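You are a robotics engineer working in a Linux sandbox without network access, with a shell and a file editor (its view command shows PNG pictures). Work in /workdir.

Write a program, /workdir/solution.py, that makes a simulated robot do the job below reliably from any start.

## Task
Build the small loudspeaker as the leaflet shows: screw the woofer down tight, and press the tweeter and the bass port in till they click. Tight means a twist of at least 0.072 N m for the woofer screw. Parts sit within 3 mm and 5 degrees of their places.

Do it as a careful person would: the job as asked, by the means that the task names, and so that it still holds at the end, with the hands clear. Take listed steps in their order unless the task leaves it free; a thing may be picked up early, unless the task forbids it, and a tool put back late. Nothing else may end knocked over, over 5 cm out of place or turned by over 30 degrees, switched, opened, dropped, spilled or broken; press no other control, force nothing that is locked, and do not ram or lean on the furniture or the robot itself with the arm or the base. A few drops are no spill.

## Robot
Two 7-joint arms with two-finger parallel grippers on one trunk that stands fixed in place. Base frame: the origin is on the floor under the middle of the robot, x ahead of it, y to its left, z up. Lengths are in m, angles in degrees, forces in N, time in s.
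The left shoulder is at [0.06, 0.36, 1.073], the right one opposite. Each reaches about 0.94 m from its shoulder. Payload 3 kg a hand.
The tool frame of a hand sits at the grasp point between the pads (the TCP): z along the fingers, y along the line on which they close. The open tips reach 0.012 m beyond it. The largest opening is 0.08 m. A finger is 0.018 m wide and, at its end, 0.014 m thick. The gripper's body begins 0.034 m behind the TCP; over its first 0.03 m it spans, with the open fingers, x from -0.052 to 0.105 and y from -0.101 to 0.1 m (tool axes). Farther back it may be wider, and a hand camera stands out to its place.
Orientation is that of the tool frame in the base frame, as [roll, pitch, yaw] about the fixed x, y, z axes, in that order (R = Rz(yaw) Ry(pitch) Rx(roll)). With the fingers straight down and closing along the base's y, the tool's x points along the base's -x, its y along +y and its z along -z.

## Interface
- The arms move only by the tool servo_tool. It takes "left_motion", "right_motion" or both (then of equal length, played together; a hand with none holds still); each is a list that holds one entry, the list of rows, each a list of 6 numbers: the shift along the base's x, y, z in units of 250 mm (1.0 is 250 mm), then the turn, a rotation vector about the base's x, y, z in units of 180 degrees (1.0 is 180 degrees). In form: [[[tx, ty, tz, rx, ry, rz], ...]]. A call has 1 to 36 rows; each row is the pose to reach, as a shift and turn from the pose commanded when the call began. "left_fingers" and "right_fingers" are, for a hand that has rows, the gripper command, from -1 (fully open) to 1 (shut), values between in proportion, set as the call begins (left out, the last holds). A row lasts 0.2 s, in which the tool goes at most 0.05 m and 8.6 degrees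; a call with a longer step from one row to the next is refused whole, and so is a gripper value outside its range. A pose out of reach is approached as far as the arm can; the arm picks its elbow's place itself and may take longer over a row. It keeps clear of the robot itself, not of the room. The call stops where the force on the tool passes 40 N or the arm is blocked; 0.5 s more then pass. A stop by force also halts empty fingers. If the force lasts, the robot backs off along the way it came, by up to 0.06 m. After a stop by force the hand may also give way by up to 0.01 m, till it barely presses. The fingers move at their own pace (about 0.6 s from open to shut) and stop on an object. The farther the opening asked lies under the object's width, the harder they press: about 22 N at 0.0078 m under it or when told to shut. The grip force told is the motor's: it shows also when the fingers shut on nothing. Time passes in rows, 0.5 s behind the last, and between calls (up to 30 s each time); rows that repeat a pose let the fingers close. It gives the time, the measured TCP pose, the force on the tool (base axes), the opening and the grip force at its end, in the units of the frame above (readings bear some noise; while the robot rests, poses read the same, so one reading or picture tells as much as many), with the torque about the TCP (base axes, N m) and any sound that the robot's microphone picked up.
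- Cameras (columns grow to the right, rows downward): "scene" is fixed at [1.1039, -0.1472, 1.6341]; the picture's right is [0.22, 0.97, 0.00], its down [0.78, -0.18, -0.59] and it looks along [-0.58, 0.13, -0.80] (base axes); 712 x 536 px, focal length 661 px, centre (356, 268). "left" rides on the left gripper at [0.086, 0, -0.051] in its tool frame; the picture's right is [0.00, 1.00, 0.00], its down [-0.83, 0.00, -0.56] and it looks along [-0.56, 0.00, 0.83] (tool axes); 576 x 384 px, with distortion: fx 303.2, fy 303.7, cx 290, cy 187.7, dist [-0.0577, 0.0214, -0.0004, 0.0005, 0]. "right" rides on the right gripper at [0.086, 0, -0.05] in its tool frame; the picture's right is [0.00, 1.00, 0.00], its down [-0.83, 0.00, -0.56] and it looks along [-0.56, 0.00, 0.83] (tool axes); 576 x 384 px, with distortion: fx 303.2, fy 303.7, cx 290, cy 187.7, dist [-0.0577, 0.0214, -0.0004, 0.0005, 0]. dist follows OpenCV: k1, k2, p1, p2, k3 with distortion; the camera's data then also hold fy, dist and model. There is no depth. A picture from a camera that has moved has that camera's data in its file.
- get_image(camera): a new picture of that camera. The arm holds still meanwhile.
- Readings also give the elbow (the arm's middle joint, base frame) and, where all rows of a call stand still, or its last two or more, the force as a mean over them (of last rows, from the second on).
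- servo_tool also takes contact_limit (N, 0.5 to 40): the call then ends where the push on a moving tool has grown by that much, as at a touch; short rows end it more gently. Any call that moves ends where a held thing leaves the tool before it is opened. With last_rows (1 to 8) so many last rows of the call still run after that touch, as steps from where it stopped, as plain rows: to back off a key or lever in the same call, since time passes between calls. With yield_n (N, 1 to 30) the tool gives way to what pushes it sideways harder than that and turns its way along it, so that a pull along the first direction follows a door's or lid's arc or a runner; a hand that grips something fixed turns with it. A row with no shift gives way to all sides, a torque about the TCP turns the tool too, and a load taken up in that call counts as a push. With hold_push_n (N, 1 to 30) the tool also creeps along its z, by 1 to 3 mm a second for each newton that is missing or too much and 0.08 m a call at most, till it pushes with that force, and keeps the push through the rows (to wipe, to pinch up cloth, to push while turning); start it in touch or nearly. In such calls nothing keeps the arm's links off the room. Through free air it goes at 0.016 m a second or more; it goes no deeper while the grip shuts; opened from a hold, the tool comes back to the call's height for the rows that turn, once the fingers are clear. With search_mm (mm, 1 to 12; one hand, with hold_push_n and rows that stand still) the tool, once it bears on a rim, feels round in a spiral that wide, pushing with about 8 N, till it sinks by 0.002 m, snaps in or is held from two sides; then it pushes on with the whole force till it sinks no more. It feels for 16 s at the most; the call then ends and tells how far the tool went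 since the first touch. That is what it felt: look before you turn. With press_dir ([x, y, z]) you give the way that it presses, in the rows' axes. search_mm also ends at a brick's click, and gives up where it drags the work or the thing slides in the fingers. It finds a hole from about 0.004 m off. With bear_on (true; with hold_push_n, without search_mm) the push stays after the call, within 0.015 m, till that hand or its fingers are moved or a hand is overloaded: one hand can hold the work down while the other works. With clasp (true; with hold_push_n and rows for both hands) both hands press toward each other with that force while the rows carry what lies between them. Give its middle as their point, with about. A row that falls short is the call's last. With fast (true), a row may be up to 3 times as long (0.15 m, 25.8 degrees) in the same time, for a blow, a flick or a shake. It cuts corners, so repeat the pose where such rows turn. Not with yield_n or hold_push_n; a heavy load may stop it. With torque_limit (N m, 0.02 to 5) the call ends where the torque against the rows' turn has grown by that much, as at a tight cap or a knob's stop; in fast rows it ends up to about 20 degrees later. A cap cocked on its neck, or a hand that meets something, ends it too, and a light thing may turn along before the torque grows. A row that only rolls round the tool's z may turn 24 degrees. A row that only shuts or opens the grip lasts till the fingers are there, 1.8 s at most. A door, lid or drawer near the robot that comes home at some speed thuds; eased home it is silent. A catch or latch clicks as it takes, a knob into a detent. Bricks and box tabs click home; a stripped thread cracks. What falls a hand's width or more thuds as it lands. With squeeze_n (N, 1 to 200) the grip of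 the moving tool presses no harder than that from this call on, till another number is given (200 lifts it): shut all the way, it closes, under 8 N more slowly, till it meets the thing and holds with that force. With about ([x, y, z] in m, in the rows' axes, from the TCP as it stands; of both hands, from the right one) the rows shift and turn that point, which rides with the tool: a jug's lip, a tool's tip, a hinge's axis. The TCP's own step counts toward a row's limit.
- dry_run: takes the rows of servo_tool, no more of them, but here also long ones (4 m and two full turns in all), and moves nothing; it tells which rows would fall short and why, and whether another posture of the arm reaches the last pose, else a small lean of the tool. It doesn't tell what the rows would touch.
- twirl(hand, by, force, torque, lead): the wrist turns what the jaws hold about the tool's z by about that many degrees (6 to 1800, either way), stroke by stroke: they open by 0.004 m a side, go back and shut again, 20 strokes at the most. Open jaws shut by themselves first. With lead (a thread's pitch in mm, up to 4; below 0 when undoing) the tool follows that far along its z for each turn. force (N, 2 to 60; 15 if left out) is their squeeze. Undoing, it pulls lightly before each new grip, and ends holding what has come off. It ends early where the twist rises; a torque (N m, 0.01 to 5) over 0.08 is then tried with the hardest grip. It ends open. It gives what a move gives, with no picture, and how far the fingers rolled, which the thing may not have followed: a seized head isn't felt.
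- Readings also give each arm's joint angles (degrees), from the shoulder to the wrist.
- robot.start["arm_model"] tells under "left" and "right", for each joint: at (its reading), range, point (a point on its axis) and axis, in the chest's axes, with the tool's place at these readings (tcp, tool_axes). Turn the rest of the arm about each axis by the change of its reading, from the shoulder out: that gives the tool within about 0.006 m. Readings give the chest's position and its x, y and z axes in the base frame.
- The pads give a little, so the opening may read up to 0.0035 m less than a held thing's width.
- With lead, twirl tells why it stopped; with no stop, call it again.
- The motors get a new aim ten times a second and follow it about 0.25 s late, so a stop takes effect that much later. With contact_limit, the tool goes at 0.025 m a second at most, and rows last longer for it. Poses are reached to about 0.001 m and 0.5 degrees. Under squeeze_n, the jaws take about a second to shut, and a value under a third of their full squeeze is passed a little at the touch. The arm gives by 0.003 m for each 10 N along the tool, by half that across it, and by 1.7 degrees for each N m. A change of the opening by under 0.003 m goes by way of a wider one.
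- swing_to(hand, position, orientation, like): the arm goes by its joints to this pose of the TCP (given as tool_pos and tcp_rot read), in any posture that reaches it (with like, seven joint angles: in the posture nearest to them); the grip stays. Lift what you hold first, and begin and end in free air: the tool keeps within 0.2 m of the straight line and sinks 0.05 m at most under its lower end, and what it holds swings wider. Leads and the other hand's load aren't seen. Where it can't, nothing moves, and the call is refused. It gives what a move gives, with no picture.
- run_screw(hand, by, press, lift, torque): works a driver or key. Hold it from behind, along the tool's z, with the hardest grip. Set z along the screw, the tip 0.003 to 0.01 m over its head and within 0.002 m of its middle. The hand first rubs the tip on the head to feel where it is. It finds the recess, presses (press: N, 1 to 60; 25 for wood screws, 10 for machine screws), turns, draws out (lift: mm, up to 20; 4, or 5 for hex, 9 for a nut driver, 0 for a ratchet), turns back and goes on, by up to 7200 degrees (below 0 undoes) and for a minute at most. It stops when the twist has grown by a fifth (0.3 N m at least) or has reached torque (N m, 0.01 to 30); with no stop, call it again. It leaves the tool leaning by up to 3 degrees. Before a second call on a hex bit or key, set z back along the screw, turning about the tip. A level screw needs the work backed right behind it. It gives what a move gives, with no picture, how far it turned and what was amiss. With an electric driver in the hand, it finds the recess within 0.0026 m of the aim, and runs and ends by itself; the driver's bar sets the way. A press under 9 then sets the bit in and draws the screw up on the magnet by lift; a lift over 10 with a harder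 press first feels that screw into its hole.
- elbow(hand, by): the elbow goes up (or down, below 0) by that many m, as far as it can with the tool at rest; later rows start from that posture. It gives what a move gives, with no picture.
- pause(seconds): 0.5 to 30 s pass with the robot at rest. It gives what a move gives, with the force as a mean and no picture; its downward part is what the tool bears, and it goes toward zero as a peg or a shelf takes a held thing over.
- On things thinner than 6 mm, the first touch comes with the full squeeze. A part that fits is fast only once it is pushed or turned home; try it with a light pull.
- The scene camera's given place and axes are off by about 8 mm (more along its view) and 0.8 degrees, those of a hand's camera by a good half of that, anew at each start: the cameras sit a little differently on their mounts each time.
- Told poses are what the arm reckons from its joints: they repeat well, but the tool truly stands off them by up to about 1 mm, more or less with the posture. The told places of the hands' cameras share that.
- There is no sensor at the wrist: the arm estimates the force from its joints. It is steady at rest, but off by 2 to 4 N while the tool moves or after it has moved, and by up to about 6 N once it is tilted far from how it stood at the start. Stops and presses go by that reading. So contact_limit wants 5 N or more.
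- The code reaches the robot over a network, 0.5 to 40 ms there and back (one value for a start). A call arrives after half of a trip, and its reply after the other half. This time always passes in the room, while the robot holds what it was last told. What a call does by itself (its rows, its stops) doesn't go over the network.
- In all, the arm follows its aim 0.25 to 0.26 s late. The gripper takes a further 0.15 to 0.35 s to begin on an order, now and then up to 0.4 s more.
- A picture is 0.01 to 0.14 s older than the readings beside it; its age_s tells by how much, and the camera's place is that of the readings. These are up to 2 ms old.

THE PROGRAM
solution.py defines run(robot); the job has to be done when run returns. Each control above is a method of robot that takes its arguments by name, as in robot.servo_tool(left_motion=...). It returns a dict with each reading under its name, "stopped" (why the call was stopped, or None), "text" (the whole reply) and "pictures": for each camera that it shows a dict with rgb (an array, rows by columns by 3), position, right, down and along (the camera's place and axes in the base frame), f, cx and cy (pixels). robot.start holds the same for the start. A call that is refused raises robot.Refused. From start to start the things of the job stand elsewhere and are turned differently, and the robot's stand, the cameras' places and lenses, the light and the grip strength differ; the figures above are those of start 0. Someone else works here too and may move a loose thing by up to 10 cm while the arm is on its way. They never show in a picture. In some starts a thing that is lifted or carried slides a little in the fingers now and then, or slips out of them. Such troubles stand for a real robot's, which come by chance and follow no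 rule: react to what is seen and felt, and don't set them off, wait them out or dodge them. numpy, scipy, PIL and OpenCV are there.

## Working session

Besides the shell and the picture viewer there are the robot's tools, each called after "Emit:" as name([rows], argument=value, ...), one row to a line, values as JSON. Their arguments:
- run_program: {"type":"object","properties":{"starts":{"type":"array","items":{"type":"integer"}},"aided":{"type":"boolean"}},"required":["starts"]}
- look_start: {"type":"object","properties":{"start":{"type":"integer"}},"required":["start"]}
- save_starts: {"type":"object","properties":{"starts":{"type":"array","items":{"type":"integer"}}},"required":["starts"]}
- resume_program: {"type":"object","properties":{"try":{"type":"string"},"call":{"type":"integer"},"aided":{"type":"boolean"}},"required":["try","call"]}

Start 0 reads:
t: 0.0
left_tool_pos: [0.5213, 0.2466, 1.0661]
left_tcp_rot: [180.0, 0.1, -180.0]
left_wrist_force: [0.0, 0.0, 0.0]
left_ft_torque: [0.0, 0.0, 0.0]
left_grip_width: 0.08
left_grasp_force: 0.1
left_joint angles: [7.6, -12.1, 5.9, 132.9, 1.5, 59.1, 12.6]
left_elbow: [0.0731, 0.35, 1.3991]
right_tool_pos: [0.4839, -0.1765, 1.0852]
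right_tcp_rot: [180.0, 0.0, 179.9]
right_wrist_force: [0.0, 0.0, 0.0]
right_ft_torque: [0.0, 0.0, 0.0]
right_grip_width: 0.08
right_grasp_force: 0.3
right_joint angles: [15.0, -15.5, 7.9, 133.3, 2.4, 62.0, 21.6]
right_elbow: [0.052, -0.35, 1.3989]
chest position: [-0.0001, 0.0001, 1.0731]
chest axes: [[1.0, -0.0002, 0.0], [0.0002, 1.0, 0.0], [0.0, 0.0, 1.0]]
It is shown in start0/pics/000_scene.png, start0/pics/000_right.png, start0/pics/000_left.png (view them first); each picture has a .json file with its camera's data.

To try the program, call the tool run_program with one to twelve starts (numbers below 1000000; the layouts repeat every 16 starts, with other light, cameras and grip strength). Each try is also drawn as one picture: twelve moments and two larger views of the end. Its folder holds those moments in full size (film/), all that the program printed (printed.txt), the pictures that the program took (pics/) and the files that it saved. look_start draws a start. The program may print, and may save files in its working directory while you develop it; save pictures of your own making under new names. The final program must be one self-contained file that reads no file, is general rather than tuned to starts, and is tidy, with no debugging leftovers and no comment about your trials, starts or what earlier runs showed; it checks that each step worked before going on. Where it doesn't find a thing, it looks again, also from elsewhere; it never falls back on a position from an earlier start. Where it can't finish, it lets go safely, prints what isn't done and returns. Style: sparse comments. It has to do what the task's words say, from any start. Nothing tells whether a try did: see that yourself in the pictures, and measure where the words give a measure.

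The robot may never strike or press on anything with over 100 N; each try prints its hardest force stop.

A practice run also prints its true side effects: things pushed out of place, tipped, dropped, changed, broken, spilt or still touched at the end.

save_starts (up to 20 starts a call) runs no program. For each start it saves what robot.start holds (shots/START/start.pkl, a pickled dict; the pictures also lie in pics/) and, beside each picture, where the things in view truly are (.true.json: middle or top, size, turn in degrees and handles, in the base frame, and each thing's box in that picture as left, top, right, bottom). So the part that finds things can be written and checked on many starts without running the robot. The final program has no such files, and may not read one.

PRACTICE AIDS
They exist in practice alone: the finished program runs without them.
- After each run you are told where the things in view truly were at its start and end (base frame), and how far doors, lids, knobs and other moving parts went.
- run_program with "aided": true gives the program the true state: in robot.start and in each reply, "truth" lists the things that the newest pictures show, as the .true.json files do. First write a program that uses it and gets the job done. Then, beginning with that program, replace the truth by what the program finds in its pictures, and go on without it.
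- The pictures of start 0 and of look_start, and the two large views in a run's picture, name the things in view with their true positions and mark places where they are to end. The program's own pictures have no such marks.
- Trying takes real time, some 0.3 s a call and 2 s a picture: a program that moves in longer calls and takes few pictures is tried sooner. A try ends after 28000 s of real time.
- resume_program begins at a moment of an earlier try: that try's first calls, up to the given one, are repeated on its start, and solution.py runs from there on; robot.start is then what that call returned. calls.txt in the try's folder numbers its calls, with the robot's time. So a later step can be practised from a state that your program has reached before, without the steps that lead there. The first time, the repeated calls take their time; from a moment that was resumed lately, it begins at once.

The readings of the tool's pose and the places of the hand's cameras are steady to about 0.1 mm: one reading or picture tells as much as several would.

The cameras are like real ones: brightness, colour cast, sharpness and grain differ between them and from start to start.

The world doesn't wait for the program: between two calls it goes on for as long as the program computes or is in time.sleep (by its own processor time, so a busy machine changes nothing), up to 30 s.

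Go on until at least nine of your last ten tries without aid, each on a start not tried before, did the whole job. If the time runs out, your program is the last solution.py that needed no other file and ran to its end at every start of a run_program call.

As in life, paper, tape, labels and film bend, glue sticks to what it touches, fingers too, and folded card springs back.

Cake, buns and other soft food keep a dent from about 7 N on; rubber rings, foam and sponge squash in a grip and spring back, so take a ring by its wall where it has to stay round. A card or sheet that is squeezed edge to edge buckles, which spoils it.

```bash
cd /workdir; ls -laR . | head -50; cat start0/pics/*.json; nproc; free -g; python3 -c "import cv2, scipy, numpy; print(cv2.__version__, scipy.__version__, numpy.__version__)"; pip list 2>/dev/null
```

```text
.:
total 16
drwxr-xr-x  4 agent agent 4096 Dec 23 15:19 .
drwxr-xr-x 22 root  root  4096 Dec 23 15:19 ..
drwxr-xr-x  2 agent agent 4096 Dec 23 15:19 pics
drwxr-xr-x  3 agent agent 4096 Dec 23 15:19 start0

./pics:
total 8
drwxr-xr-x 2 agent agent 4096 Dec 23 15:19 .
drwxr-xr-x 4 agent agent 4096 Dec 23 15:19 ..

./start0:
total 12
drwxr-xr-x 3 agent agent 4096 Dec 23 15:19 .
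drwxr-xr-x 4 agent agent 4096 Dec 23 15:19 ..
drwxr-xr-x 2 agent agent 4096 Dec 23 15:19 pics

./start0/pics:
total 1360
drwxr-xr-x 2 agent agent   4096 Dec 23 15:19 .
drwxr-xr-x 3 agent agent   4096 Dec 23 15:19 ..
-rw-r--r-- 1 agent agent    275 Jan  1  1970 000_left.json
-rw-r--r-- 1 agent agent 322604 Jan  1  1970 000_left.png
-rw-r--r-- 1 agent agent    275 Jan  1  1970 000_right.json
-rw-r--r-- 1 agent agent 373528 Jan  1  1970 000_right.png
-rw-r--r-- 1 agent agent    198 Jan  1  1970 000_scene.json
-rw-r--r-- 1 agent agent 669222 Jan  1  1970 000_scene.png
{"position": [0.4358, 0.2466, 1.1164], "right": [0.0012, 1.0, -0.0017], "down": [0.8271, -0.0001, 0.5621], "along": [0.5621, -0.002, -0.8271], "f": 303.2, "cx": 290.0, "cy": 187.7, "fy": 303.7, "dist": [-0.0577, 0.0214, -0.0004, 0.0005, 0], "model": "radial", "age_s": 0.021}{"position": [0.397, -0.1767, 1.1356], "right": [0.0016, 1.0, -0.001], "down": [0.8275, -0.0007, 0.5615], "along": [0.5615, -0.0017, -0.8275], "f": 303.2, "cx": 290.0, "cy": 187.7, "fy": 303.7, "dist": [-0.0577, 0.0214, -0.0004, 0.0005, 0], "model": "radial", "age_s": 0.024}{"position": [1.1039, -0.1472, 1.6341], "right": [0.2233, 0.9748, 0.0], "down": [0.7835, -0.1795, -0.5949], "along": [-0.5799, 0.1328, -0.8038], "f": 660.8, "cx": 356.0, "cy": 268.0, "age_s": 0.054}2
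               total        used        free      shared  buff/cache   available
Mem:               3           0           3           0           0           3
Swap:              0           0           0
4.12.0 1.16.1 2.3.5
```

View /workdir/start0/pics/000_scene.png

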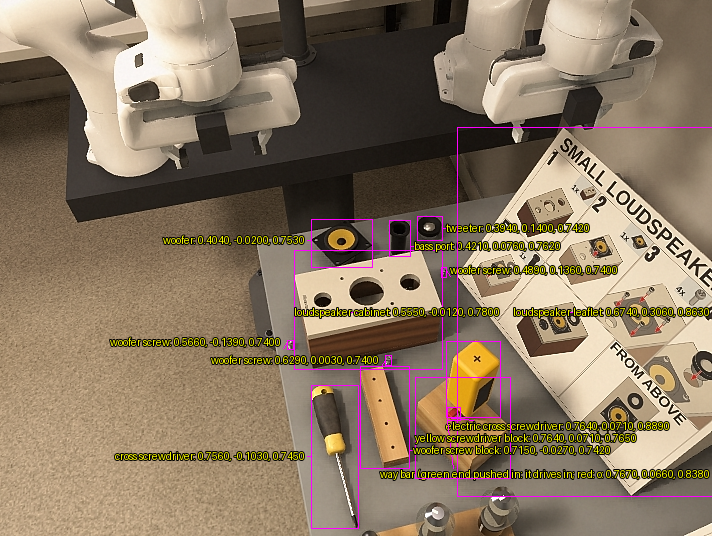

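View /workdir/start0/pics/000_right.png

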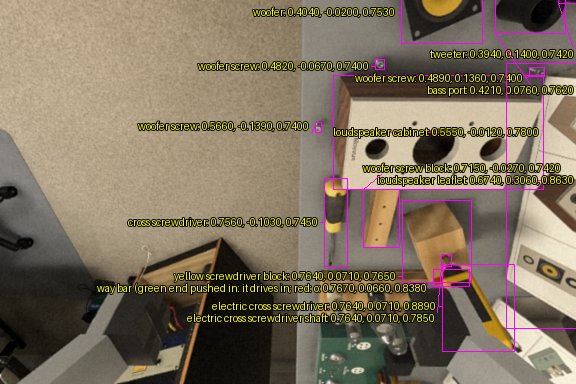

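View /workdir/start0/pics/000_left.png

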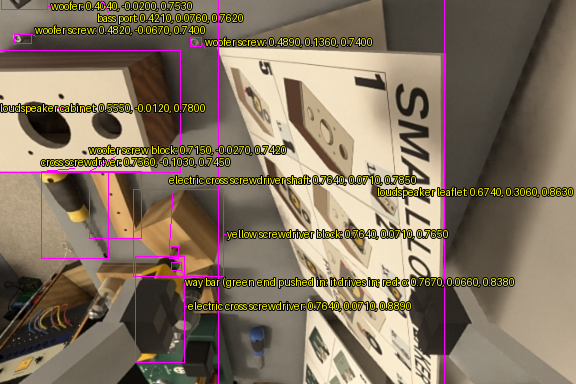

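Emit:
save_starts(starts=[0,1,2,3,4,5,6,7,8,9,10,11,12,13,14,15])

```text
shots/0: start.pkl, pics/000_scene.true.json, pics/000_right.true.json, pics/000_left.true.json
shots/1: start.pkl, pics/000_scene.true.json, pics/000_right.true.json, pics/000_left.true.json
shots/2: start.pkl, pics/000_scene.true.json, pics/000_right.true.json, pics/000_left.true.json
shots/3: start.pkl, pics/000_scene.true.json, pics/000_right.true.json, pics/000_left.true.json
shots/4: start.pkl, pics/000_scene.true.json, pics/000_right.true.json, pics/000_left.true.json
shots/5: start.pkl, pics/000_scene.true.json, pics/000_right.true.json, pics/000_left.true.json
shots/6: start.pkl, pics/000_scene.true.json, pics/000_right.true.json, pics/000_left.true.json
shots/7: start.pkl, pics/000_scene.true.json, pics/000_right.true.json, pics/000_left.true.json
shots/8: start.pkl, pics/000_scene.true.json, pics/000_right.true.json, pics/000_left.true.json
shots/9: start.pkl, pics/000_scene.true.json, pics/000_right.true.json, pics/000_left.true.json
shots/10: start.pkl, pics/000_scene.true.json, pics/000_right.true.json, pics/000_left.true.json
shots/11: start.pkl, pics/000_scene.true.json, pics/000_right.true.json, pics/000_left.true.json
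shots/12: start.pkl, pics/000_scene.true.json, pics/000_right.true.json, pics/000_left.true.json
shots/13: start.pkl, pics/000_scene.true.json, pics/000_right.true.json, pics/000_left.true.json
shots/14: start.pkl, pics/000_scene.true.json, pics/000_right.true.json, pics/000_left.true.json
shots/15: start.pkl, pics/000_scene.true.json, pics/000_right.true.json, pics/000_left.true.json
```

Emit:
look_start(start=1)

```text
t: 0.0
left_tool_pos: [0.5396, 0.2541, 1.0438]
left_tcp_rot: [-180.0, 0.0, 179.9]
left_wrist_force: [0.0, 0.0, 0.0]
left_ft_torque: [0.0, 0.0, 0.0]
left_grip_width: 0.0799
left_grasp_force: 0.1
left_joint angles: [6.2, -7.9, 6.1, 131.9, 1.0, 55.9, 11.6]
left_elbow: [0.0969, 0.347, 1.397]
right_tool_pos: [0.638, -0.2787, 1.1022]
right_tcp_rot: [-180.0, 0.0, -180.0]
right_wrist_force: [0.0, 0.0, 0.0]
right_ft_torque: [0.0, 0.0, 0.0]
right_grip_width: 0.0799
right_grasp_force: 0.0
right_joint angles: [5.5, 5.0, 2.6, 107.6, -0.2, 67.4, 8.2]
right_elbow: [0.1691, -0.346, 1.381]
chest position: [-0.0001, 0.0002, 1.0731]
chest axes: [[1.0, -0.0002, 0.0], [0.0002, 1.0, 0.0], [0.0, 0.0, 1.0]]
pictures: runs/002_start1/pics/000_scene.png, runs/002_start1/pics/000_right.png, runs/002_start1/pics/000_left.png
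```

```bash
cd /workdir; ls -R shots/0; cat shots/0/pics/000_scene.true.json; echo; python3 -c "
import pickle
d=pickle.load(open('shots/0/start.pkl','rb'))
for k,v in d.items():
    if k!='pictures': print(k, ':', v)
print({k:{kk:(vv if kk!='rgb' else vv.shape) for kk,vv in v.items()} for k,v in d['pictures'].items()})
"
```

```text
shots/0:
pics
start.pkl

shots/0/pics:
000_left.json
000_left.png
000_left.true.json
000_right.json
000_right.png
000_right.true.json
000_scene.json
000_scene.png
000_scene.true.json
{"time_s": 0.0, "things": [{"name": "loudspeaker cabinet", "centre": [0.555, -0.012, 0.78], "size": [0.11, 0.2, 0.1], "yaw": 0.0, "tilt": 0, "foot_top_z": [0.73, 0.83], "box": [294, 250, 442, 369]}, {"name": "woofer", "centre": [0.404, -0.02, 0.753], "size": [0.074, 0.074, 0.046], "yaw": 114.0, "tilt": 0, "foot_top_z": [0.73, 0.776], "box": [311, 219, 372, 267]}, {"name": "woofer screw", "centre": [0.566, -0.139, 0.74], "size": [0.009, 0.009, 0.02], "yaw": 154.0, "tilt": 0, "foot_top_z": [0.73, 0.75], "box": [287, 340, 293, 349]}, {"name": "woofer screw", "centre": [0.489, 0.136, 0.74], "size": [0.009, 0.009, 0.02], "yaw": -74.0, "tilt": 0, "foot_top_z": [0.73, 0.75], "box": [441, 267, 446, 277]}, {"name": "woofer screw", "centre": [0.629, 0.003, 0.74], "size": [0.009, 0.009, 0.02], "yaw": 1.0, "tilt": 0, "foot_top_z": [0.73, 0.75], "box": [385, 355, 391, 365]}, {"name": "woofer screw", "centre": [0.482, -0.067, 0.74], "size": [0.009, 0.009, 0.02], "yaw": -170.0, "tilt": 0, "foot_top_z": [0.73, 0.75]}, {"name": "tweeter", "centre": [0.394, 0.14, 0.742], "size": [0.042, 0.042, 0.025], "yaw": 108.0, "tilt": 0, "foot_top_z": [0.73, 0.755], "box": [417, 216, 442, 240]}, {"name": "bass port", "centre": [0.421, 0.076, 0.762], "size": [0.036, 0.036, 0.065], "yaw": 168.0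, "tilt": 0, "foot_top_z": [0.73, 0.795], "box": [389, 220, 410, 256]}, {"name": "loudspeaker leaflet", "centre": [0.674, 0.306, 0.863], "size": [0.42, 0.193, 0.265], "yaw": 15.0, "tilt": 0, "foot_top_z": [0.73, 0.995], "box": [457, 127, 712, 496]}, {"name": "electric cross screwdriver", "centre": [0.764, 0.071, 0.889], "size": [0.042, 0.042, 0.134], "yaw": 26.0, "tilt": 0, "foot_top_z": [0.822, 0.956], "box": [446, 341, 500, 417]}, {"name": "way bar (green end pushed in: it drives in; red: o", "centre": [0.767, 0.066, 0.838], "moves": "slides", "axis": [0.44, -0.9, -0.01], "now": 0.005, "shut_open": [-0.005, 0.005], "box": [447, 407, 460, 420]}, {"name": "electric cross screwdriver shaft", "centre": [0.764, 0.071, 0.785], "moves": "turns", "axis": [0.0, -0.01, 1.0], "pivot": [0.764, 0.072, 0.736], "now": -0.0, "shut_open": [0.0, 360.0]}, {"name": "yellow screwdriver block", "centre": [0.764, 0.071, 0.765], "size": [0.105, 0.07, 0.07], "yaw": 26.0, "tilt": 0, "foot_top_z": [0.73, 0.8], "box": [415, 377, 510, 478]}, {"name": "cross screwdriver", "centre": [0.756, -0.103, 0.745], "size": [0.204, 0.034, 0.031], "yaw": 2.0, "tilt": 0, "foot_top_z": [0.73, 0.761], "handles": [[0.699, -0.106, 0.745]], "box": [311, 385, 358, 528]}, {"name": "woofer screw block", "centre": [0.715, -0.027, 0.742], "size": [0.144, 0.036, 0.024], "yaw": 0.0, "tilt": 0, "foot_top_z": [0.73, 0.754], "box": [360, 366, 409, 468]}]}
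stopped : None
text : t: 0.0
left_tool_pos: [0.5213, 0.2466, 1.0661]
left_tcp_rot: [180.0, 0.1, -180.0]
left_wrist_force: [0.0, 0.0, 0.0]
left_ft_torque: [0.0, 0.0, 0.0]
left_grip_width: 0.08
left_grasp_force: 0.1
left_joint angles: [7.6, -12.1, 5.9, 132.9, 1.5, 59.1, 12.6]
left_elbow: [0.0731, 0.35, 1.3991]
right_tool_pos: [0.4839, -0.1765, 1.0852]
right_tcp_rot: [180.0, 0.0, 179.9]
right_wrist_force: [0.0, 0.0, 0.0]
right_ft_torque: [0.0, 0.0, 0.0]
right_grip_width: 0.08
right_grasp_force: 0.3
right_joint angles: [15.0, -15.5, 7.9, 133.3, 2.4, 62.0, 21.6]
right_elbow: [0.052, -0.35, 1.3989]
chest position: [-0.0001, 0.0001, 1.0731]
chest axes: [[1.0, -0.0002, 0.0], [0.0002, 1.0, 0.0], [0.0, 0.0, 1.0]]
t : 0.0
left_tool_pos : [0.5213, 0.2466, 1.0661]
left_tcp_rot : [180.0, 0.1, -180.0]
left_wrist_force : [0.0, 0.0, 0.0]
left_ft_torque : [0.0, 0.0, 0.0]
left_grip_width : 0.08
left_grasp_force : 0.1
left_joint angles : [7.6, -12.1, 5.9, 132.9, 1.5, 59.1, 12.6]
left_elbow : [0.0731, 0.35, 1.3991]
right_tool_pos : [0.4839, -0.1765, 1.0852]
right_tcp_rot : [180.0, 0.0, 179.9]
right_wrist_force : [0.0, 0.0, 0.0]
right_ft_torque : [0.0, 0.0, 0.0]
right_grip_width : 0.08
right_grasp_force : 0.3
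right_joint angles : [15.0, -15.5, 7.9, 133.3, 2.4, 62.0, 21.6]
right_elbow : [0.052, -0.35, 1.3989]
chest position : [-0.0001, 0.0001, 1.0731]
chest axes : [[1.0, -0.0002, 0.0], [0.0002, 1.0, 0.0], [0.0, 0.0, 1.0]]
arm_model : {'left': {'at': [7.61, -12.06, 5.93, 132.88, 1.46, 59.07, 12.64], 'range': [[-164.0, 164.0], [-99.0, 99.0], [-164.0, 164.0], [6.0, 174.0], [-164.0, 164.0], [-33.0, 179.0], [-209.0, 119.0]], 'point': [[0.06, 0.36, 0.0], [0.06, 0.36, 0.0], [-0.0055, 0.3687, 0.309], [0.073, 0.3497, 0.3262], [0.4354, 0.2661, 0.1999], [0.4354, 0.2661, 0.1999], [0.5213, 0.2467, 0.093]], 'axis': [[0.0, 0.0, -1.0], [0.1324, 0.9912, 0.0], [0.2071, -0.0277, -0.9779], [0.2319, 0.9725, 0.0216], [-0.8374, 0.1883, 0.5131], [0.2192, 0.9757, -0.0003], [-0.001, 0.0006, 1.0]], 'slides': [False, False, False, False, False, False, False], 'tcp': [0.5214, 0.2467, -0.007], 'tool_axes': [[-1.0, 0.0004, -0.001], [0.0004, 1.0, -0.0006], [0.001, -0.0006, -1.0]]}, 'right': {'at': [15.0, -15.46, 7.92, 133.27, 2.39, 62.05, 21.56], 'range': [[-164.0, 164.0], [-99.0, 99.0], [-164.0, 164.0], [6.0, 174.0], [-164.0, 164.0], [-33.0, 179.0], [-209.0, 119.0]], 'point': [[0.06, -0.36, 0.0], [0.06, -0.36, 0.0], [-0.0214, -0.3818, 0.3046], [0.0518, -0.3504, 0.3263], [0.402, -0.2086, 0.2193], [0.402, -0.2086, 0.2193], [0.4839, -0.1763, 0.1123]], 'axis': [[0.0, 0.0, 1.0], [-0.2588, 0.9659, 0.0], [-0.2575, -0.069, 0.9638], [-0.3847, 0.9223, -0.0367], [0.8219, 0.3241, -0.4684], [-0.3668, 0.9303, 0.0001], [0.0003, 0.0002, -1.0]], 'slides': [False, False, False, False, False, False, False], 'tcp': [0.484, -0.1763, 0.0123], 'tool_axes': [[-1.0, 0.0007, -0.0003], [0.0007, 1.0, 0.0002], [0.0003, 0.0002, -1.0]]}}
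{'scene': {'position': array([ 1.1039, -0.1472,  1.6341]), 'right': array([0.2233, 0.9748, 0.    ]), 'down': array([ 0.7835, -0.1795, -0.5949]), 'along': array([-0.5799,  0.1328, -0.8038]), 'f': 660.8, 'cx': 356.0, 'cy': 268.0, 'age_s': 0.054, 'rgb': (536, 712, 3)}, 'right': {'position': array([ 0.397 , -0.1767,  1.1356]), 'right': array([ 0.0016,  1.    , -0.001 ]), 'down': array([ 8.275e-01, -7.000e-04,  5.615e-01]), 'along': array([ 0.5615, -0.0017, -0.8275]), 'f': 303.2, 'cx': 290.0, 'cy': 187.7, 'fy': 303.7, 'dist': array([-0.0577,  0.0214, -0.0004,  0.0005,  0.    ]), 'model': 'radial', 'age_s': 0.024, 'rgb': (384, 576, 3)}, 'left': {'position': array([0.4358, 0.2466, 1.1164]), 'right': array([ 0.0012,  1.    , -0.0017]), 'down': array([ 8.271e-01, -1.000e-04,  5.621e-01]), 'along': array([ 0.5621, -0.002 , -0.8271]), 'f': 303.2, 'cx': 290.0, 'cy': 187.7, 'fy': 303.7, 'dist': array([-0.0577,  0.0214, -0.0004,  0.0005,  0.    ]), 'model': 'radial', 'age_s': 0.021, 'rgb': (384, 576, 3)}}
```

View /workdir/runs/002_start1/pics/000_scene.png

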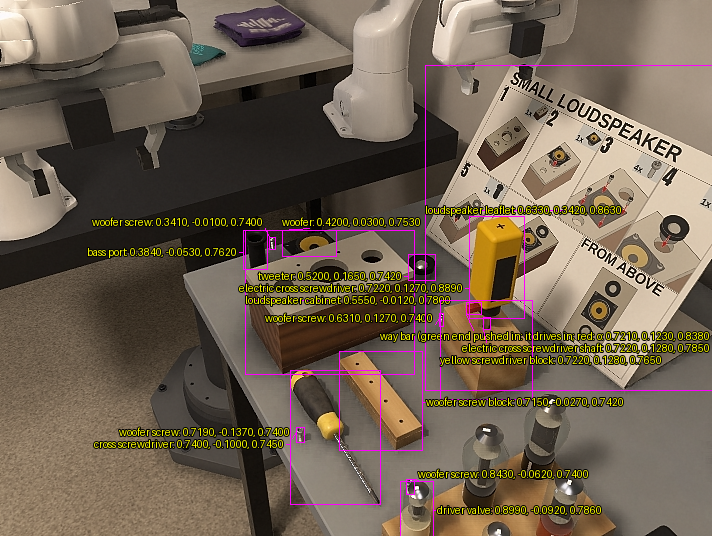

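```bash
cd /workdir; cat > tab.py <<'E'
import json,glob,pickle,sys
for s in range(16):
    seen={}
    for c in ['scene','left','right']:
        d=json.load(open(f'shots/{s}/pics/000_{c}.true.json'))
        for t in d['things']:
            k=(t['name'],tuple(t.get('centre',[])))
            seen.setdefault(k,[t,[]])[1].append(c[0] if 'box' in t else '('+c[0]+')')
    d=pickle.load(open(f'shots/{s}/start.pkl','rb'))
    print('==',s,d['pictures']['scene']['position'],d['pictures']['scene']['f'],d['left_tool_pos'],d['right_tool_pos'],d['chest position'])
    for k,(t,c) in sorted(seen.items()):
        if 'shaft' in k[0]: continue
        print('  ',k[0][:28].ljust(28),t.get('centre'),t.get('size',''),t.get('yaw',t.get('axis')),t.get('tilt',t.get('now')),''.join(c))
E
python3 tab.py
python3 - <<'E'
import pickle,numpy as np,cv2
for g in range(4):
    ims=[pickle.load(open(f'/workdir/shots/{s}/start.pkl','rb'))['pictures']['scene']['rgb'] for s in range(4*g,4*g+4)]
    m=np.vstack([np.hstack(ims[:2]),np.hstack(ims[2:])])
    cv2.imwrite(f'/workdir/pics/scenes{g}.png',m[:,:,::-1])
E
```

```text
== 0 [ 1.1039 -0.1472  1.6341] 660.8 [0.5213, 0.2466, 1.0661] [0.4839, -0.1765, 1.0852] [-0.0001, 0.0001, 1.0731]
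   bass port                    [0.421, 0.076, 0.762] [0.036, 0.036, 0.065] 168.0 0 slr
   cross screwdriver            [0.756, -0.103, 0.745] [0.204, 0.034, 0.031] 2.0 0 slr
   electric cross screwdriver   [0.764, 0.071, 0.889] [0.042, 0.042, 0.134] 26.0 0 slr
   loudspeaker cabinet          [0.555, -0.012, 0.78] [0.11, 0.2, 0.1] 0.0 0 slr
   loudspeaker leaflet          [0.674, 0.306, 0.863] [0.42, 0.193, 0.265] 15.0 0 slr
   tweeter                      [0.394, 0.14, 0.742] [0.042, 0.042, 0.025] 108.0 0 s(l)r
   way bar (green end pushed in [0.767, 0.066, 0.838]  [0.44, -0.9, -0.01] 0.005 slr
   woofer                       [0.404, -0.02, 0.753] [0.074, 0.074, 0.046] 114.0 0 slr
   woofer screw                 [0.482, -0.067, 0.74] [0.009, 0.009, 0.02] -170.0 0 (s)lr
   woofer screw                 [0.489, 0.136, 0.74] [0.009, 0.009, 0.02] -74.0 0 slr
   woofer screw                 [0.566, -0.139, 0.74] [0.009, 0.009, 0.02] 154.0 0 s(l)r
   woofer screw                 [0.629, 0.003, 0.74] [0.009, 0.009, 0.02] 1.0 0 s(l)(r)
   woofer screw block           [0.715, -0.027, 0.742] [0.144, 0.036, 0.024] 0.0 0 slr
   yellow screwdriver block     [0.764, 0.071, 0.765] [0.105, 0.07, 0.07] 26.0 0 slr
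== 1 [ 1.2134 -0.3406  1.3932] 686.5 [0.5396, 0.2541, 1.0438] [0.638, -0.2787, 1.1022] [-0.0001, 0.0002, 1.0731]
   bass port                    [0.384, -0.053, 0.762] [0.036, 0.036, 0.065] -177.0 0 s(l)(r)
   cross screwdriver            [0.74, -0.1, 0.745] [0.204, 0.034, 0.031] 0.0 0 slr
   driver valve                 [0.899, -0.092, 0.786] [0.03, 0.03, 0.09] -115.0 0 slr
   electric cross screwdriver   [0.722, 0.127, 0.889] [0.042, 0.042, 0.134] -9.0 0 sl(r)
   loudspeaker cabinet          [0.555, -0.012, 0.78] [0.11, 0.2, 0.1] 0.0 0 slr
   loudspeaker leaflet          [0.633, 0.342, 0.863] [0.42, 0.193, 0.265] 4.0 0 sl(r)
   tweeter                      [0.52, 0.165, 0.742] [0.042, 0.042, 0.025] -166.0 0 sl(r)
   way bar (green end pushed in [0.721, 0.123, 0.838]  [-0.16, -0.99, -0.01] 0.005 sl(r)
   woofer                       [0.42, 0.03, 0.753] [0.074, 0.074, 0.046] -175.0 0 sl(r)
   woofer screw                 [0.341, -0.01, 0.74] [0.009, 0.009, 0.02] -177.0 0 s(l)(r)
   woofer screw                 [0.631, 0.127, 0.74] [0.009, 0.009, 0.02] -6.0 0 sl(r)
   woofer screw                 [0.719, -0.137, 0.74] [0.009, 0.009, 0.02] -67.0 0 slr
   woofer screw                 [0.843, -0.062, 0.74] [0.009, 0.009, 0.02] 62.0 0 slr
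   woofer screw block           [0.715, -0.027, 0.742] [0.144, 0.036, 0.024] 0.0 0 slr
   yellow screwdriver block     [0.722, 0.128, 0.765] [0.105, 0.07, 0.07] -9.0 0 slr
== 2 [ 1.1301 -0.2385  1.5314] 659.9 [0.521, 0.2577, 1.0587] [0.5384, -0.1952, 1.0231] [-0.0001, -0.0, 1.0728]
   bass port                    [0.458, -0.108, 0.762] [0.036, 0.036, 0.065] -94.0 0 s(l)r
   cross screwdriver            [0.733, -0.095, 0.745] [0.204, 0.034, 0.031] -6.0 0 slr
   driver valve                 [0.899, -0.092, 0.786] [0.03, 0.03, 0.09] -115.0 0 slr
   electric cross screwdriver   [0.659, 0.146, 0.889] [0.042, 0.042, 0.134] -7.0 0 sl(r)
   loudspeaker cabinet          [0.555, -0.012, 0.78] [0.11, 0.2, 0.1] 0.0 0 slr
   loudspeaker leaflet          [0.567, 0.363, 0.863] [0.42, 0.193, 0.265] 4.0 0 sl(r)
   tweeter                      [0.415, 0.197, 0.742] [0.042, 0.042, 0.025] -67.0 0 s(l)(r)
   way bar (green end pushed in [0.658, 0.141, 0.838]  [-0.12, -0.99, -0.01] 0.005 sl(r)
   woofer                       [0.407, 0.024, 0.753] [0.074, 0.074, 0.046] -15.0 0 sl(r)
   woofer screw                 [0.513, 0.121, 0.74] [0.009, 0.009, 0.02] -165.0 0 (s)l(r)
   woofer screw                 [0.602, -0.134, 0.74] [0.009, 0.009, 0.02] -101.0 0 s(l)r
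   woofer screw                 [0.64, 0.066, 0.74] [0.009, 0.009, 0.02] 26.0 0 sl(r)
   woofer screw                 [0.809, -0.039, 0.74] [0.009, 0.009, 0.02] 111.0 0 slr
   woofer screw block           [0.715, -0.027, 0.742] [0.144, 0.036, 0.024] 0.0 0 slr
   yellow screwdriver block     [0.659, 0.147, 0.765] [0.105, 0.07, 0.07] -7.0 0 slr
== 3 [ 1.0268 -0.2543  1.5802] 671.3 [0.501, 0.2502, 1.0822] [0.588, -0.3047, 1.0841] [0.0002, 0.0, 1.0731]
   bass port                    [0.389, -0.006, 0.762] [0.036, 0.036, 0.065] 173.0 0 s(l)(r)
   cross screwdriver            [0.74, -0.1, 0.745] [0.204, 0.034, 0.031] -11.0 0 slr
   electric cross screwdriver   [0.717, 0.112, 0.889] [0.042, 0.042, 0.134] -17.0 0 sl(r)
   loudspeaker cabinet          [0.527, -0.002, 0.78] [0.11, 0.2, 0.1] 3.0 0 slr
   loudspeaker leaflet          [0.576, 0.328, 0.863] [0.42, 0.193, 0.265] 2.0 0 sl(r)
   tweeter                      [0.411, 0.141, 0.742] [0.042, 0.042, 0.025] 161.0 0 sl(r)
   way bar (green end pushed in [0.715, 0.108, 0.838]  [-0.29, -0.96, -0.01] 0.005 sl(r)
   woofer                       [0.538, 0.168, 0.753] [0.074, 0.074, 0.046] -91.0 0 sl(r)
   woofer screw                 [0.365, -0.05, 0.74] [0.009, 0.009, 0.02] 75.0 0 s(l)(r)
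   woofer screw                 [0.607, -0.142, 0.74] [0.009, 0.009, 0.02] 38.0 0 s(l)r
   woofer screw                 [0.61, 0.133, 0.74] [0.009, 0.009, 0.02] -167.0 0 sl(r)
   woofer screw                 [0.628, 0.029, 0.74] [0.009, 0.009, 0.02] 100.0 0 slr
   yellow screwdriver block     [0.717, 0.113, 0.765] [0.105, 0.07, 0.07] -17.0 0 slr
== 4 [ 1.0743 -0.3111  1.5809] 656.9 [0.6591, 0.2233, 1.0372] [0.4569, -0.2635, 1.0149] [-0.0001, -0.0003, 1.0729]
   bass port                    [0.396, 0.127, 0.762] [0.036, 0.036, 0.065] -122.0 0 s(l)(r)
   electric cross screwdriver   [0.741, 0.073, 0.889] [0.042, 0.042, 0.134] 23.0 0 slr
   loudspeaker cabinet          [0.555, -0.012, 0.78] [0.11, 0.2, 0.1] 0.0 0 slr
   loudspeaker leaflet          [0.621, 0.322, 0.863] [0.42, 0.193, 0.265] 14.0 0 slr
   power valve                  [0.899, -0.012, 0.804] [0.046, 0.046, 0.127] -130.0 0 slr
   power valve                  [0.899, 0.068, 0.804] [0.046, 0.046, 0.127] -75.0 0 sl(r)
   tweeter                      [0.374, -0.115, 0.742] [0.042, 0.042, 0.025] -115.0 0 s(l)r
   way bar (green end pushed in [0.743, 0.069, 0.838]  [0.39, -0.92, -0.01] 0.005 slr
   woofer                       [0.429, -0.017, 0.753] [0.074, 0.074, 0.046] -84.0 0 s(l)r
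   woofer screw                 [0.447, 0.144, 0.74] [0.009, 0.009, 0.02] 47.0 0 s(l)(r)
   woofer screw                 [0.545, -0.137, 0.74] [0.009, 0.009, 0.02] -87.0 0 s(l)r
   woofer screw                 [0.596, 0.128, 0.74] [0.009, 0.009, 0.02] 179.0 0 sl(r)
   woofer screw                 [0.811, -0.063, 0.74] [0.009, 0.009, 0.02] 147.0 0 slr
   woofer screw block           [0.715, -0.027, 0.742] [0.144, 0.036, 0.024] 0.0 0 slr
   yellow screwdriver block     [0.741, 0.074, 0.765] [0.105, 0.07, 0.07] 23.0 0 slr
== 5 [ 1.0327 -0.1848  1.4845] 692.2 [0.479, 0.3086, 1.078] [0.6728, -0.1217, 1.0933] [-0.0001, 0.0002, 1.073]
   bass port                    [0.418, 0.106, 0.762] [0.036, 0.036, 0.065] -75.0 0 sl(r)
   cross screwdriver            [0.737, -0.004, 0.745] [0.204, 0.034, 0.031] 6.0 0 slr
   driver valve                 [0.899, 0.008, 0.786] [0.03, 0.03, 0.09] -115.0 0 (s)(l)r
   electric cross screwdriver   [0.689, 0.186, 0.889] [0.042, 0.042, 0.134] -16.0 0 slr
   loudspeaker cabinet          [0.555, 0.095, 0.78] [0.11, 0.2, 0.1] 1.0 0 slr
   loudspeaker leaflet          [0.577, 0.401, 0.863] [0.42, 0.193, 0.265] 5.0 0 slr
   tweeter                      [0.439, 0.205, 0.742] [0.042, 0.042, 0.025] -2.0 0 sl(r)
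   way bar (green end pushed in [0.688, 0.182, 0.838]  [-0.28, -0.96, -0.01] 0.005 slr
   woofer                       [0.4, 0.014, 0.753] [0.074, 0.074, 0.046] 36.0 0 sl(r)
   woofer screw                 [0.469, 0.103, 0.74] [0.009, 0.009, 0.02] -138.0 0 (s)l(r)
   woofer screw                 [0.552, 0.251, 0.74] [0.009, 0.009, 0.02] -162.0 0 sl(r)
   woofer screw                 [0.664, 0.109, 0.74] [0.009, 0.009, 0.02] 28.0 0 s(l)r
   woofer screw                 [0.789, 0.166, 0.74] [0.009, 0.009, 0.02] 147.0 0 s(l)r
   woofer screw block           [0.715, 0.073, 0.742] [0.144, 0.036, 0.024] 0.0 0 slr
   yellow screwdriver block     [0.69, 0.187, 0.765] [0.105, 0.07, 0.07] -16.0 0 slr
== 6 [ 1.0537 -0.0773  1.5201] 681.8 [0.4798, 0.3455, 1.0268] [0.4838, -0.0379, 1.0339] [0.0001, -0.0, 1.0729]
   bass port                    [0.434, -0.014, 0.762] [0.036, 0.036, 0.065] -56.0 0 s(l)r
   cross screwdriver            [0.746, 0.01, 0.745] [0.204, 0.034, 0.031] 1.0 0 slr
   electric cross screwdriver   [0.726, 0.229, 0.889] [0.042, 0.042, 0.134] 0.0 0 slr
   loudspeaker cabinet          [0.55, 0.071, 0.78] [0.11, 0.2, 0.1] 6.0 0 slr
   loudspeaker leaflet          [0.607, 0.432, 0.863] [0.42, 0.193, 0.265] -1.0 0 slr
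   tweeter                      [0.419, 0.271, 0.742] [0.042, 0.042, 0.025] -79.0 0 slr
   way bar (green end pushed in [0.726, 0.224, 0.838]  [0.0, -1.0, -0.01] 0.005 slr
   woofer                       [0.406, 0.094, 0.753] [0.074, 0.074, 0.046] -78.0 0 slr
   woofer screw                 [0.548, 0.261, 0.74] [0.009, 0.009, 0.02] 129.0 0 slr
   woofer screw                 [0.597, -0.057, 0.74] [0.009, 0.009, 0.02] 131.0 0 s(l)r
   woofer screw                 [0.683, -0.043, 0.74] [0.009, 0.009, 0.02] 73.0 0 slr
   woofer screw                 [0.814, 0.095, 0.74] [0.009, 0.009, 0.02] 36.0 0 slr
   woofer screw block           [0.715, 0.073, 0.742] [0.144, 0.036, 0.024] 0.0 0 slr
   yellow screwdriver block     [0.726, 0.23, 0.765] [0.105, 0.07, 0.07] 0.0 0 slr
== 7 [ 1.0589 -0.1563  1.5393] 596.6 [0.5219, 0.3749, 1.102] [0.6247, -0.2108, 1.0606] [-0.0, 0.0001, 1.073]
   bass port                    [0.472, 0.228, 0.762] [0.036, 0.036, 0.065] -21.0 0 sl(r)
   cross screwdriver            [0.731, -0.058, 0.745] [0.204, 0.034, 0.031] -7.0 0 slr
   driver valve                 [0.899, -0.042, 0.786] [0.03, 0.03, 0.09] -115.0 0 slr
   electric cross screwdriver   [0.72, 0.196, 0.889] [0.042, 0.042, 0.134] 6.0 0 sl(r)
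   loudspeaker cabinet          [0.555, 0.038, 0.78] [0.11, 0.2, 0.1] 0.0 0 slr
   loudspeaker leaflet          [0.632, 0.391, 0.863] [0.42, 0.193, 0.265] -4.0 0 sl(r)
   tweeter                      [0.43, 0.143, 0.742] [0.042, 0.042, 0.025] 0.0 0 sl(r)
   way bar (green end pushed in [0.721, 0.191, 0.838]  [0.11, -0.99, -0.01] 0.005 sl(r)
   woofer                       [0.426, 0.023, 0.753] [0.074, 0.074, 0.046] -69.0 0 sl(r)
   woofer screw                 [0.485, -0.104, 0.74] [0.009, 0.009, 0.02] 89.0 0 s(l)(r)
   woofer screw                 [0.594, 0.17, 0.74] [0.009, 0.009, 0.02] -57.0 0 sl(r)
   woofer screw                 [0.597, -0.085, 0.74] [0.009, 0.009, 0.02] -87.0 0 s(l)r
   woofer screw                 [0.84, 0.074, 0.74] [0.009, 0.009, 0.02] -51.0 0 s(l)r
   woofer screw block           [0.715, 0.023, 0.742] [0.144, 0.036, 0.024] 0.0 0 slr
   yellow screwdriver block     [0.72, 0.197, 0.765] [0.105, 0.07, 0.07] 6.0 0 slr
== 8 [ 1.2641 -0.1817  1.4788] 606.0 [0.5839, 0.232, 1.0462] [0.5531, -0.2092, 1.0768] [0.0, 0.0002, 1.073]
   bass port                    [0.454, -0.113, 0.762] [0.036, 0.036, 0.065] 7.0 0 s(l)r
   cross screwdriver            [0.74, -0.099, 0.745] [0.204, 0.034, 0.031] -1.0 0 slr
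   electric cross screwdriver   [0.723, 0.137, 0.889] [0.042, 0.042, 0.134] 8.0 0 slr
   loudspeaker cabinet          [0.559, -0.022, 0.78] [0.11, 0.2, 0.1] -3.0 0 slr
   loudspeaker leaflet          [0.64, 0.356, 0.863] [0.42, 0.193, 0.265] 14.0 0 slr
   power valve                  [0.899, 0.068, 0.804] [0.046, 0.046, 0.127] -75.0 0 slr
   tweeter                      [0.467, 0.127, 0.742] [0.042, 0.042, 0.025] 103.0 0 s(l)r
   way bar (green end pushed in [0.723, 0.133, 0.838]  [0.14, -0.99, -0.01] 0.005 slr
   woofer                       [0.426, 0.009, 0.753] [0.074, 0.074, 0.046] -14.0 0 s(l)r
   woofer screw                 [0.514, 0.113, 0.74] [0.009, 0.009, 0.02] -147.0 0 (s)lr
   woofer screw                 [0.642, 0.065, 0.74] [0.009, 0.009, 0.02] 39.0 0 sl(r)
   woofer screw                 [0.651, -0.151, 0.74] [0.009, 0.009, 0.02] 115.0 0 s(l)r
   woofer screw                 [0.76, 0.016, 0.74] [0.009, 0.009, 0.02] -2.0 0 slr
   woofer screw block           [0.715, -0.027, 0.742] [0.144, 0.036, 0.024] 0.0 0 slr
   yellow screwdriver block     [0.722, 0.138, 0.765] [0.105, 0.07, 0.07] 8.0 0 slr
== 9 [ 0.386  -0.1406  1.6387] 642.6 [0.4833, 0.3243, 1.0089] [0.6549, -0.1872, 1.0263] [-0.0, 0.0, 1.0729]
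   bass port                    [0.412, -0.126, 0.762] [0.036, 0.036, 0.065] 63.0 0 s(l)(r)
   cross screwdriver            [0.752, -0.105, 0.745] [0.204, 0.034, 0.031] 1.0 0 (s)lr
   driver valve                 [0.899, -0.092, 0.786] [0.03, 0.03, 0.09] -115.0 0 s(l)r
   electric cross screwdriver   [0.707, 0.09, 0.889] [0.042, 0.042, 0.134] 13.0 0 slr
   loudspeaker cabinet          [0.562, -0.002, 0.78] [0.11, 0.2, 0.1] 3.0 0 slr
   loudspeaker leaflet          [0.578, 0.358, 0.863] [0.42, 0.193, 0.265] 6.0 0 sl(r)
   power valve                  [0.899, -0.012, 0.804] [0.046, 0.046, 0.127] -130.0 0 s(l)r
   tweeter                      [0.534, 0.17, 0.742] [0.042, 0.042, 0.025] -98.0 0 sl(r)
   way bar (green end pushed in [0.708, 0.086, 0.838]  [0.23, -0.97, -0.01] 0.005 slr
   woofer                       [0.404, 0.03, 0.753] [0.074, 0.074, 0.046] -102.0 0 sl(r)
   woofer screw                 [0.482, 0.031, 0.74] [0.009, 0.009, 0.02] 15.0 0 sl(r)
   woofer screw                 [0.545, 0.124, 0.74] [0.009, 0.009, 0.02] -96.0 0 sl(r)
   woofer screw                 [0.659, 0.009, 0.74] [0.009, 0.009, 0.02] 57.0 0 s(l)r
   woofer screw                 [0.839, 0.025, 0.74] [0.009, 0.009, 0.02] -143.0 0 s(l)r
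   woofer screw block           [0.715, -0.027, 0.742] [0.144, 0.036, 0.024] 0.0 0 slr
== 10 [ 0.73   -0.2154  1.6793] 736.3 [0.4723, 0.3892, 1.0346] [0.4051, -0.0656, 1.0657] [0.0, 0.0001, 1.073]
   bass port                    [0.398, 0.032, 0.762] [0.036, 0.036, 0.065] 40.0 0 s(l)r
   electric cross screwdriver   [0.709, 0.197, 0.889] [0.042, 0.042, 0.134] 8.0 0 slr
   loudspeaker cabinet          [0.545, 0.071, 0.78] [0.11, 0.2, 0.1] 4.0 0 slr
   loudspeaker leaflet          [0.668, 0.433, 0.863] [0.42, 0.193, 0.265] 3.0 0 slr
   tweeter                      [0.533, 0.26, 0.742] [0.042, 0.042, 0.025] -153.0 0 slr
   way bar (green end pushed in [0.71, 0.193, 0.838]  [0.15, -0.99, -0.01] 0.005 slr
   woofer                       [0.412, 0.164, 0.753] [0.074, 0.074, 0.046] 135.0 0 slr
   woofer screw                 [0.445, 0.031, 0.74] [0.009, 0.009, 0.02] 0.0 0 s(l)r
   woofer screw                 [0.629, 0.052, 0.74] [0.009, 0.009, 0.02] 24.0 0 s(l)(r)
   woofer screw                 [0.63, 0.207, 0.74] [0.009, 0.009, 0.02] 63.0 0 sl(r)
   woofer screw                 [0.711, 0.105, 0.74] [0.009, 0.009, 0.02] -45.0 0 slr
   yellow screwdriver block     [0.709, 0.198, 0.765] [0.105, 0.07, 0.07] 8.0 0 slr
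== 11 [ 1.0264 -0.3747  1.542 ] 736.3 [0.5664, 0.2577, 1.0564] [0.5873, -0.2754, 1.0945] [-0.0, -0.0001, 1.073]
   bass port                    [0.409, -0.11, 0.762] [0.036, 0.036, 0.065] -67.0 0 s(l)(r)
   cross screwdriver            [0.74, -0.1, 0.745] [0.204, 0.034, 0.031] 0.0 0 slr
   electric cross screwdriver   [0.68, 0.117, 0.889] [0.042, 0.042, 0.134] 28.0 0 sl(r)
   loudspeaker cabinet          [0.545, 0.003, 0.78] [0.11, 0.2, 0.1] -1.0 0 slr
   loudspeaker leaflet          [0.596, 0.328, 0.863] [0.42, 0.193, 0.265] -10.0 0 slr
   tweeter                      [0.377, 0.154, 0.742] [0.042, 0.042, 0.025] 170.0 0 s(l)(r)
   way bar (green end pushed in [0.682, 0.113, 0.838]  [0.47, -0.88, -0.01] 0.005 sl(r)
   woofer                       [0.407, -0.032, 0.753] [0.074, 0.074, 0.046] 0.0 0 s(l)(r)
   woofer screw                 [0.498, -0.153, 0.74] [0.009, 0.009, 0.02] 56.0 0 s(l)(r)
   woofer screw                 [0.657, -0.141, 0.74] [0.009, 0.009, 0.02] -173.0 0 slr
   woofer screw                 [0.706, -0.063, 0.74] [0.009, 0.009, 0.02] 81.0 0 slr
   woofer screw                 [0.799, 0.06, 0.74] [0.009, 0.009, 0.02] 51.0 0 s(l)r
   woofer screw block           [0.715, -0.027, 0.742] [0.144, 0.036, 0.024] 0.0 0 slr
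   yellow screwdriver block     [0.68, 0.118, 0.765] [0.105, 0.07, 0.07] 28.0 0 slr
== 12 [-2.0000e-04 -1.3430e-01  1.5157e+00] 637.8 [0.5376, 0.2126, 1.0562] [0.4838, -0.2517, 1.0975] [-0.0001, 0.0001, 1.0731]
   bass port                    [0.493, 0.128, 0.762] [0.036, 0.036, 0.065] 168.0 0 slr
   electric cross screwdriver   [0.725, 0.089, 0.889] [0.042, 0.042, 0.134] -13.0 0 slr
   loudspeaker cabinet          [0.555, -0.012, 0.78] [0.11, 0.2, 0.1] 0.0 0 slr
   loudspeaker leaflet          [0.591, 0.319, 0.863] [0.42, 0.193, 0.265] -7.0 0 slr
   tweeter                      [0.387, 0.088, 0.742] [0.042, 0.042, 0.025] 83.0 0 s(l)r
   way bar (green end pushed in [0.724, 0.085, 0.838]  [-0.22, -0.97, -0.01] 0.005 slr
   woofer                       [0.426, -0.016, 0.753] [0.074, 0.074, 0.046] 24.0 0 slr
   woofer screw                 [0.478, -0.149, 0.74] [0.009, 0.009, 0.02] -128.0 0 s(l)r
   woofer screw                 [0.559, 0.108, 0.74] [0.009, 0.009, 0.02] 54.0 0 (s)l(r)
   woofer screw                 [0.642, 0.115, 0.74] [0.009, 0.009, 0.02] -150.0 0 (s)l(r)
   woofer screw                 [0.8, -0.043, 0.74] [0.009, 0.009, 0.02] 134.0 0 (s)lr
   woofer screw block           [0.715, -0.027, 0.742] [0.144, 0.036, 0.024] 0.0 0 slr
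   yellow screwdriver block     [0.726, 0.09, 0.765] [0.105, 0.07, 0.07] -13.0 0 slr
== 13 [-0.0839 -0.1543  1.3433] 715.2 [0.4805, 0.2942, 1.0449] [0.5503, -0.1387, 1.0387] [0.0001, 0.0001, 1.073]
   bass port                    [0.433, 0.113, 0.762] [0.036, 0.036, 0.065] 84.0 0 sl(r)
   cross screwdriver            [0.755, -0.001, 0.745] [0.204, 0.034, 0.031] 14.0 0 slr
   electric cross screwdriver   [0.732, 0.188, 0.889] [0.042, 0.042, 0.134] -21.0 0 slr
   loudspeaker cabinet          [0.554, 0.062, 0.78] [0.11, 0.2, 0.1] 5.0 0 slr
   loudspeaker leaflet          [0.57, 0.45, 0.863] [0.42, 0.193, 0.265] -4.0 0 sl(r)
   tweeter                      [0.54, 0.252, 0.742] [0.042, 0.042, 0.025] -108.0 0 sl(r)
   way bar (green end pushed in [0.731, 0.184, 0.838]  [-0.35, -0.93, -0.01] 0.005 slr
   woofer                       [0.423, 0.268, 0.753] [0.074, 0.074, 0.046] -90.0 0 sl(r)
   woofer screw                 [0.349, 0.063, 0.74] [0.009, 0.009, 0.02] 15.0 0 s(l)(r)
   woofer screw                 [0.453, 0.177, 0.74] [0.009, 0.009, 0.02] 145.0 0 sl(r)
   woofer screw                 [0.643, 0.216, 0.74] [0.009, 0.009, 0.02] -87.0 0 sl(r)
   woofer screw                 [0.789, 0.109, 0.74] [0.009, 0.009, 0.02] -176.0 0 slr
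   woofer screw block           [0.715, 0.073, 0.742] [0.144, 0.036, 0.024] 0.0 0 slr
   yellow screwdriver block     [0.733, 0.189, 0.765] [0.105, 0.07, 0.07] -21.0 0 slr
== 14 [ 0.2066 -0.5075  1.3203] 687.9 [0.5655, 0.2833, 1.0151] [0.5189, -0.2119, 1.076] [0.0, -0.0001, 1.0731]
   bass port                    [0.582, 0.125, 0.762] [0.036, 0.036, 0.065] -133.0 0 slr
   cross screwdriver            [0.753, -0.081, 0.745] [0.204, 0.034, 0.031] 2.0 0 slr
   electric cross screwdriver   [0.72, 0.115, 0.889] [0.042, 0.042, 0.134] -4.0 0 slr
   loudspeaker cabinet          [0.556, -0.029, 0.78] [0.11, 0.2, 0.1] 4.0 0 slr
   loudspeaker leaflet          [0.592, 0.331, 0.863] [0.42, 0.193, 0.265] 6.0 0 slr
   power valve                  [0.899, 0.068, 0.804] [0.046, 0.046, 0.127] -75.0 0 sl(r)
   tweeter                      [0.425, 0.127, 0.742] [0.042, 0.042, 0.025] 35.0 0 s(l)r
   way bar (green end pushed in [0.72, 0.111, 0.838]  [-0.07, -1.0, -0.01] 0.005 slr
   woofer                       [0.43, -0.102, 0.753] [0.074, 0.074, 0.046] -7.0 0 s(l)r
   woofer screw                 [0.458, 0.038, 0.74] [0.009, 0.009, 0.02] 48.0 0 s(l)r
   woofer screw                 [0.478, 0.179, 0.74] [0.009, 0.009, 0.02] 78.0 0 s(l)(r)
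   woofer screw                 [0.653, -0.137, 0.74] [0.009, 0.009, 0.02] 107.0 0 s(l)r
   woofer screw                 [0.823, 0.057, 0.74] [0.009, 0.009, 0.02] 76.0 0 s(l)r
   woofer screw block           [0.715, -0.027, 0.742] [0.144, 0.036, 0.024] 0.0 0 slr
   yellow screwdriver block     [0.72, 0.116, 0.765] [0.105, 0.07, 0.07] -4.0 0 slr
== 15 [ 1.1234 -0.2589  1.4325] 727.9 [0.5592, 0.3849, 1.0264] [0.6208, -0.1947, 1.0059] [0.0001, -0.0001, 1.073]
   bass port                    [0.409, -0.091, 0.762] [0.036, 0.036, 0.065] 62.0 0 s(l)(r)
   cross screwdriver            [0.729, -0.118, 0.745] [0.204, 0.034, 0.031] 2.0 0 s(l)r
   driver valve                 [0.899, -0.092, 0.786] [0.03, 0.03, 0.09] -115.0 0 (s)(l)r
   electric cross screwdriver   [0.732, 0.117, 0.889] [0.042, 0.042, 0.134] -6.0 0 slr
   loudspeaker cabinet          [0.551, 0.005, 0.78] [0.11, 0.2, 0.1] 0.0 0 slr
   loudspeaker leaflet          [0.612, 0.35, 0.863] [0.42, 0.193, 0.265] -1.0 0 sl(r)
   power valve                  [0.899, -0.012, 0.804] [0.046, 0.046, 0.127] -130.0 0 slr
   tweeter                      [0.496, 0.198, 0.742] [0.042, 0.042, 0.025] -89.0 0 sl(r)
   way bar (green end pushed in [0.732, 0.112, 0.838]  [-0.11, -0.99, -0.01] 0.005 slr
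   woofer                       [0.411, 0.013, 0.753] [0.074, 0.074, 0.046] 33.0 0 s(l)(r)
   woofer screw                 [0.54, 0.161, 0.74] [0.009, 0.009, 0.02] -84.0 0 sl(r)
   woofer screw                 [0.6, 0.146, 0.74] [0.009, 0.009, 0.02] -3.0 0 sl(r)
   woofer screw                 [0.742, 0.017, 0.74] [0.009, 0.009, 0.02] -9.0 0 slr
   woofer screw                 [0.825, 0.045, 0.74] [0.009, 0.009, 0.02] -161.0 0 s(l)r
   woofer screw block           [0.715, -0.027, 0.742] [0.144, 0.036, 0.024] 0.0 0 slr
```

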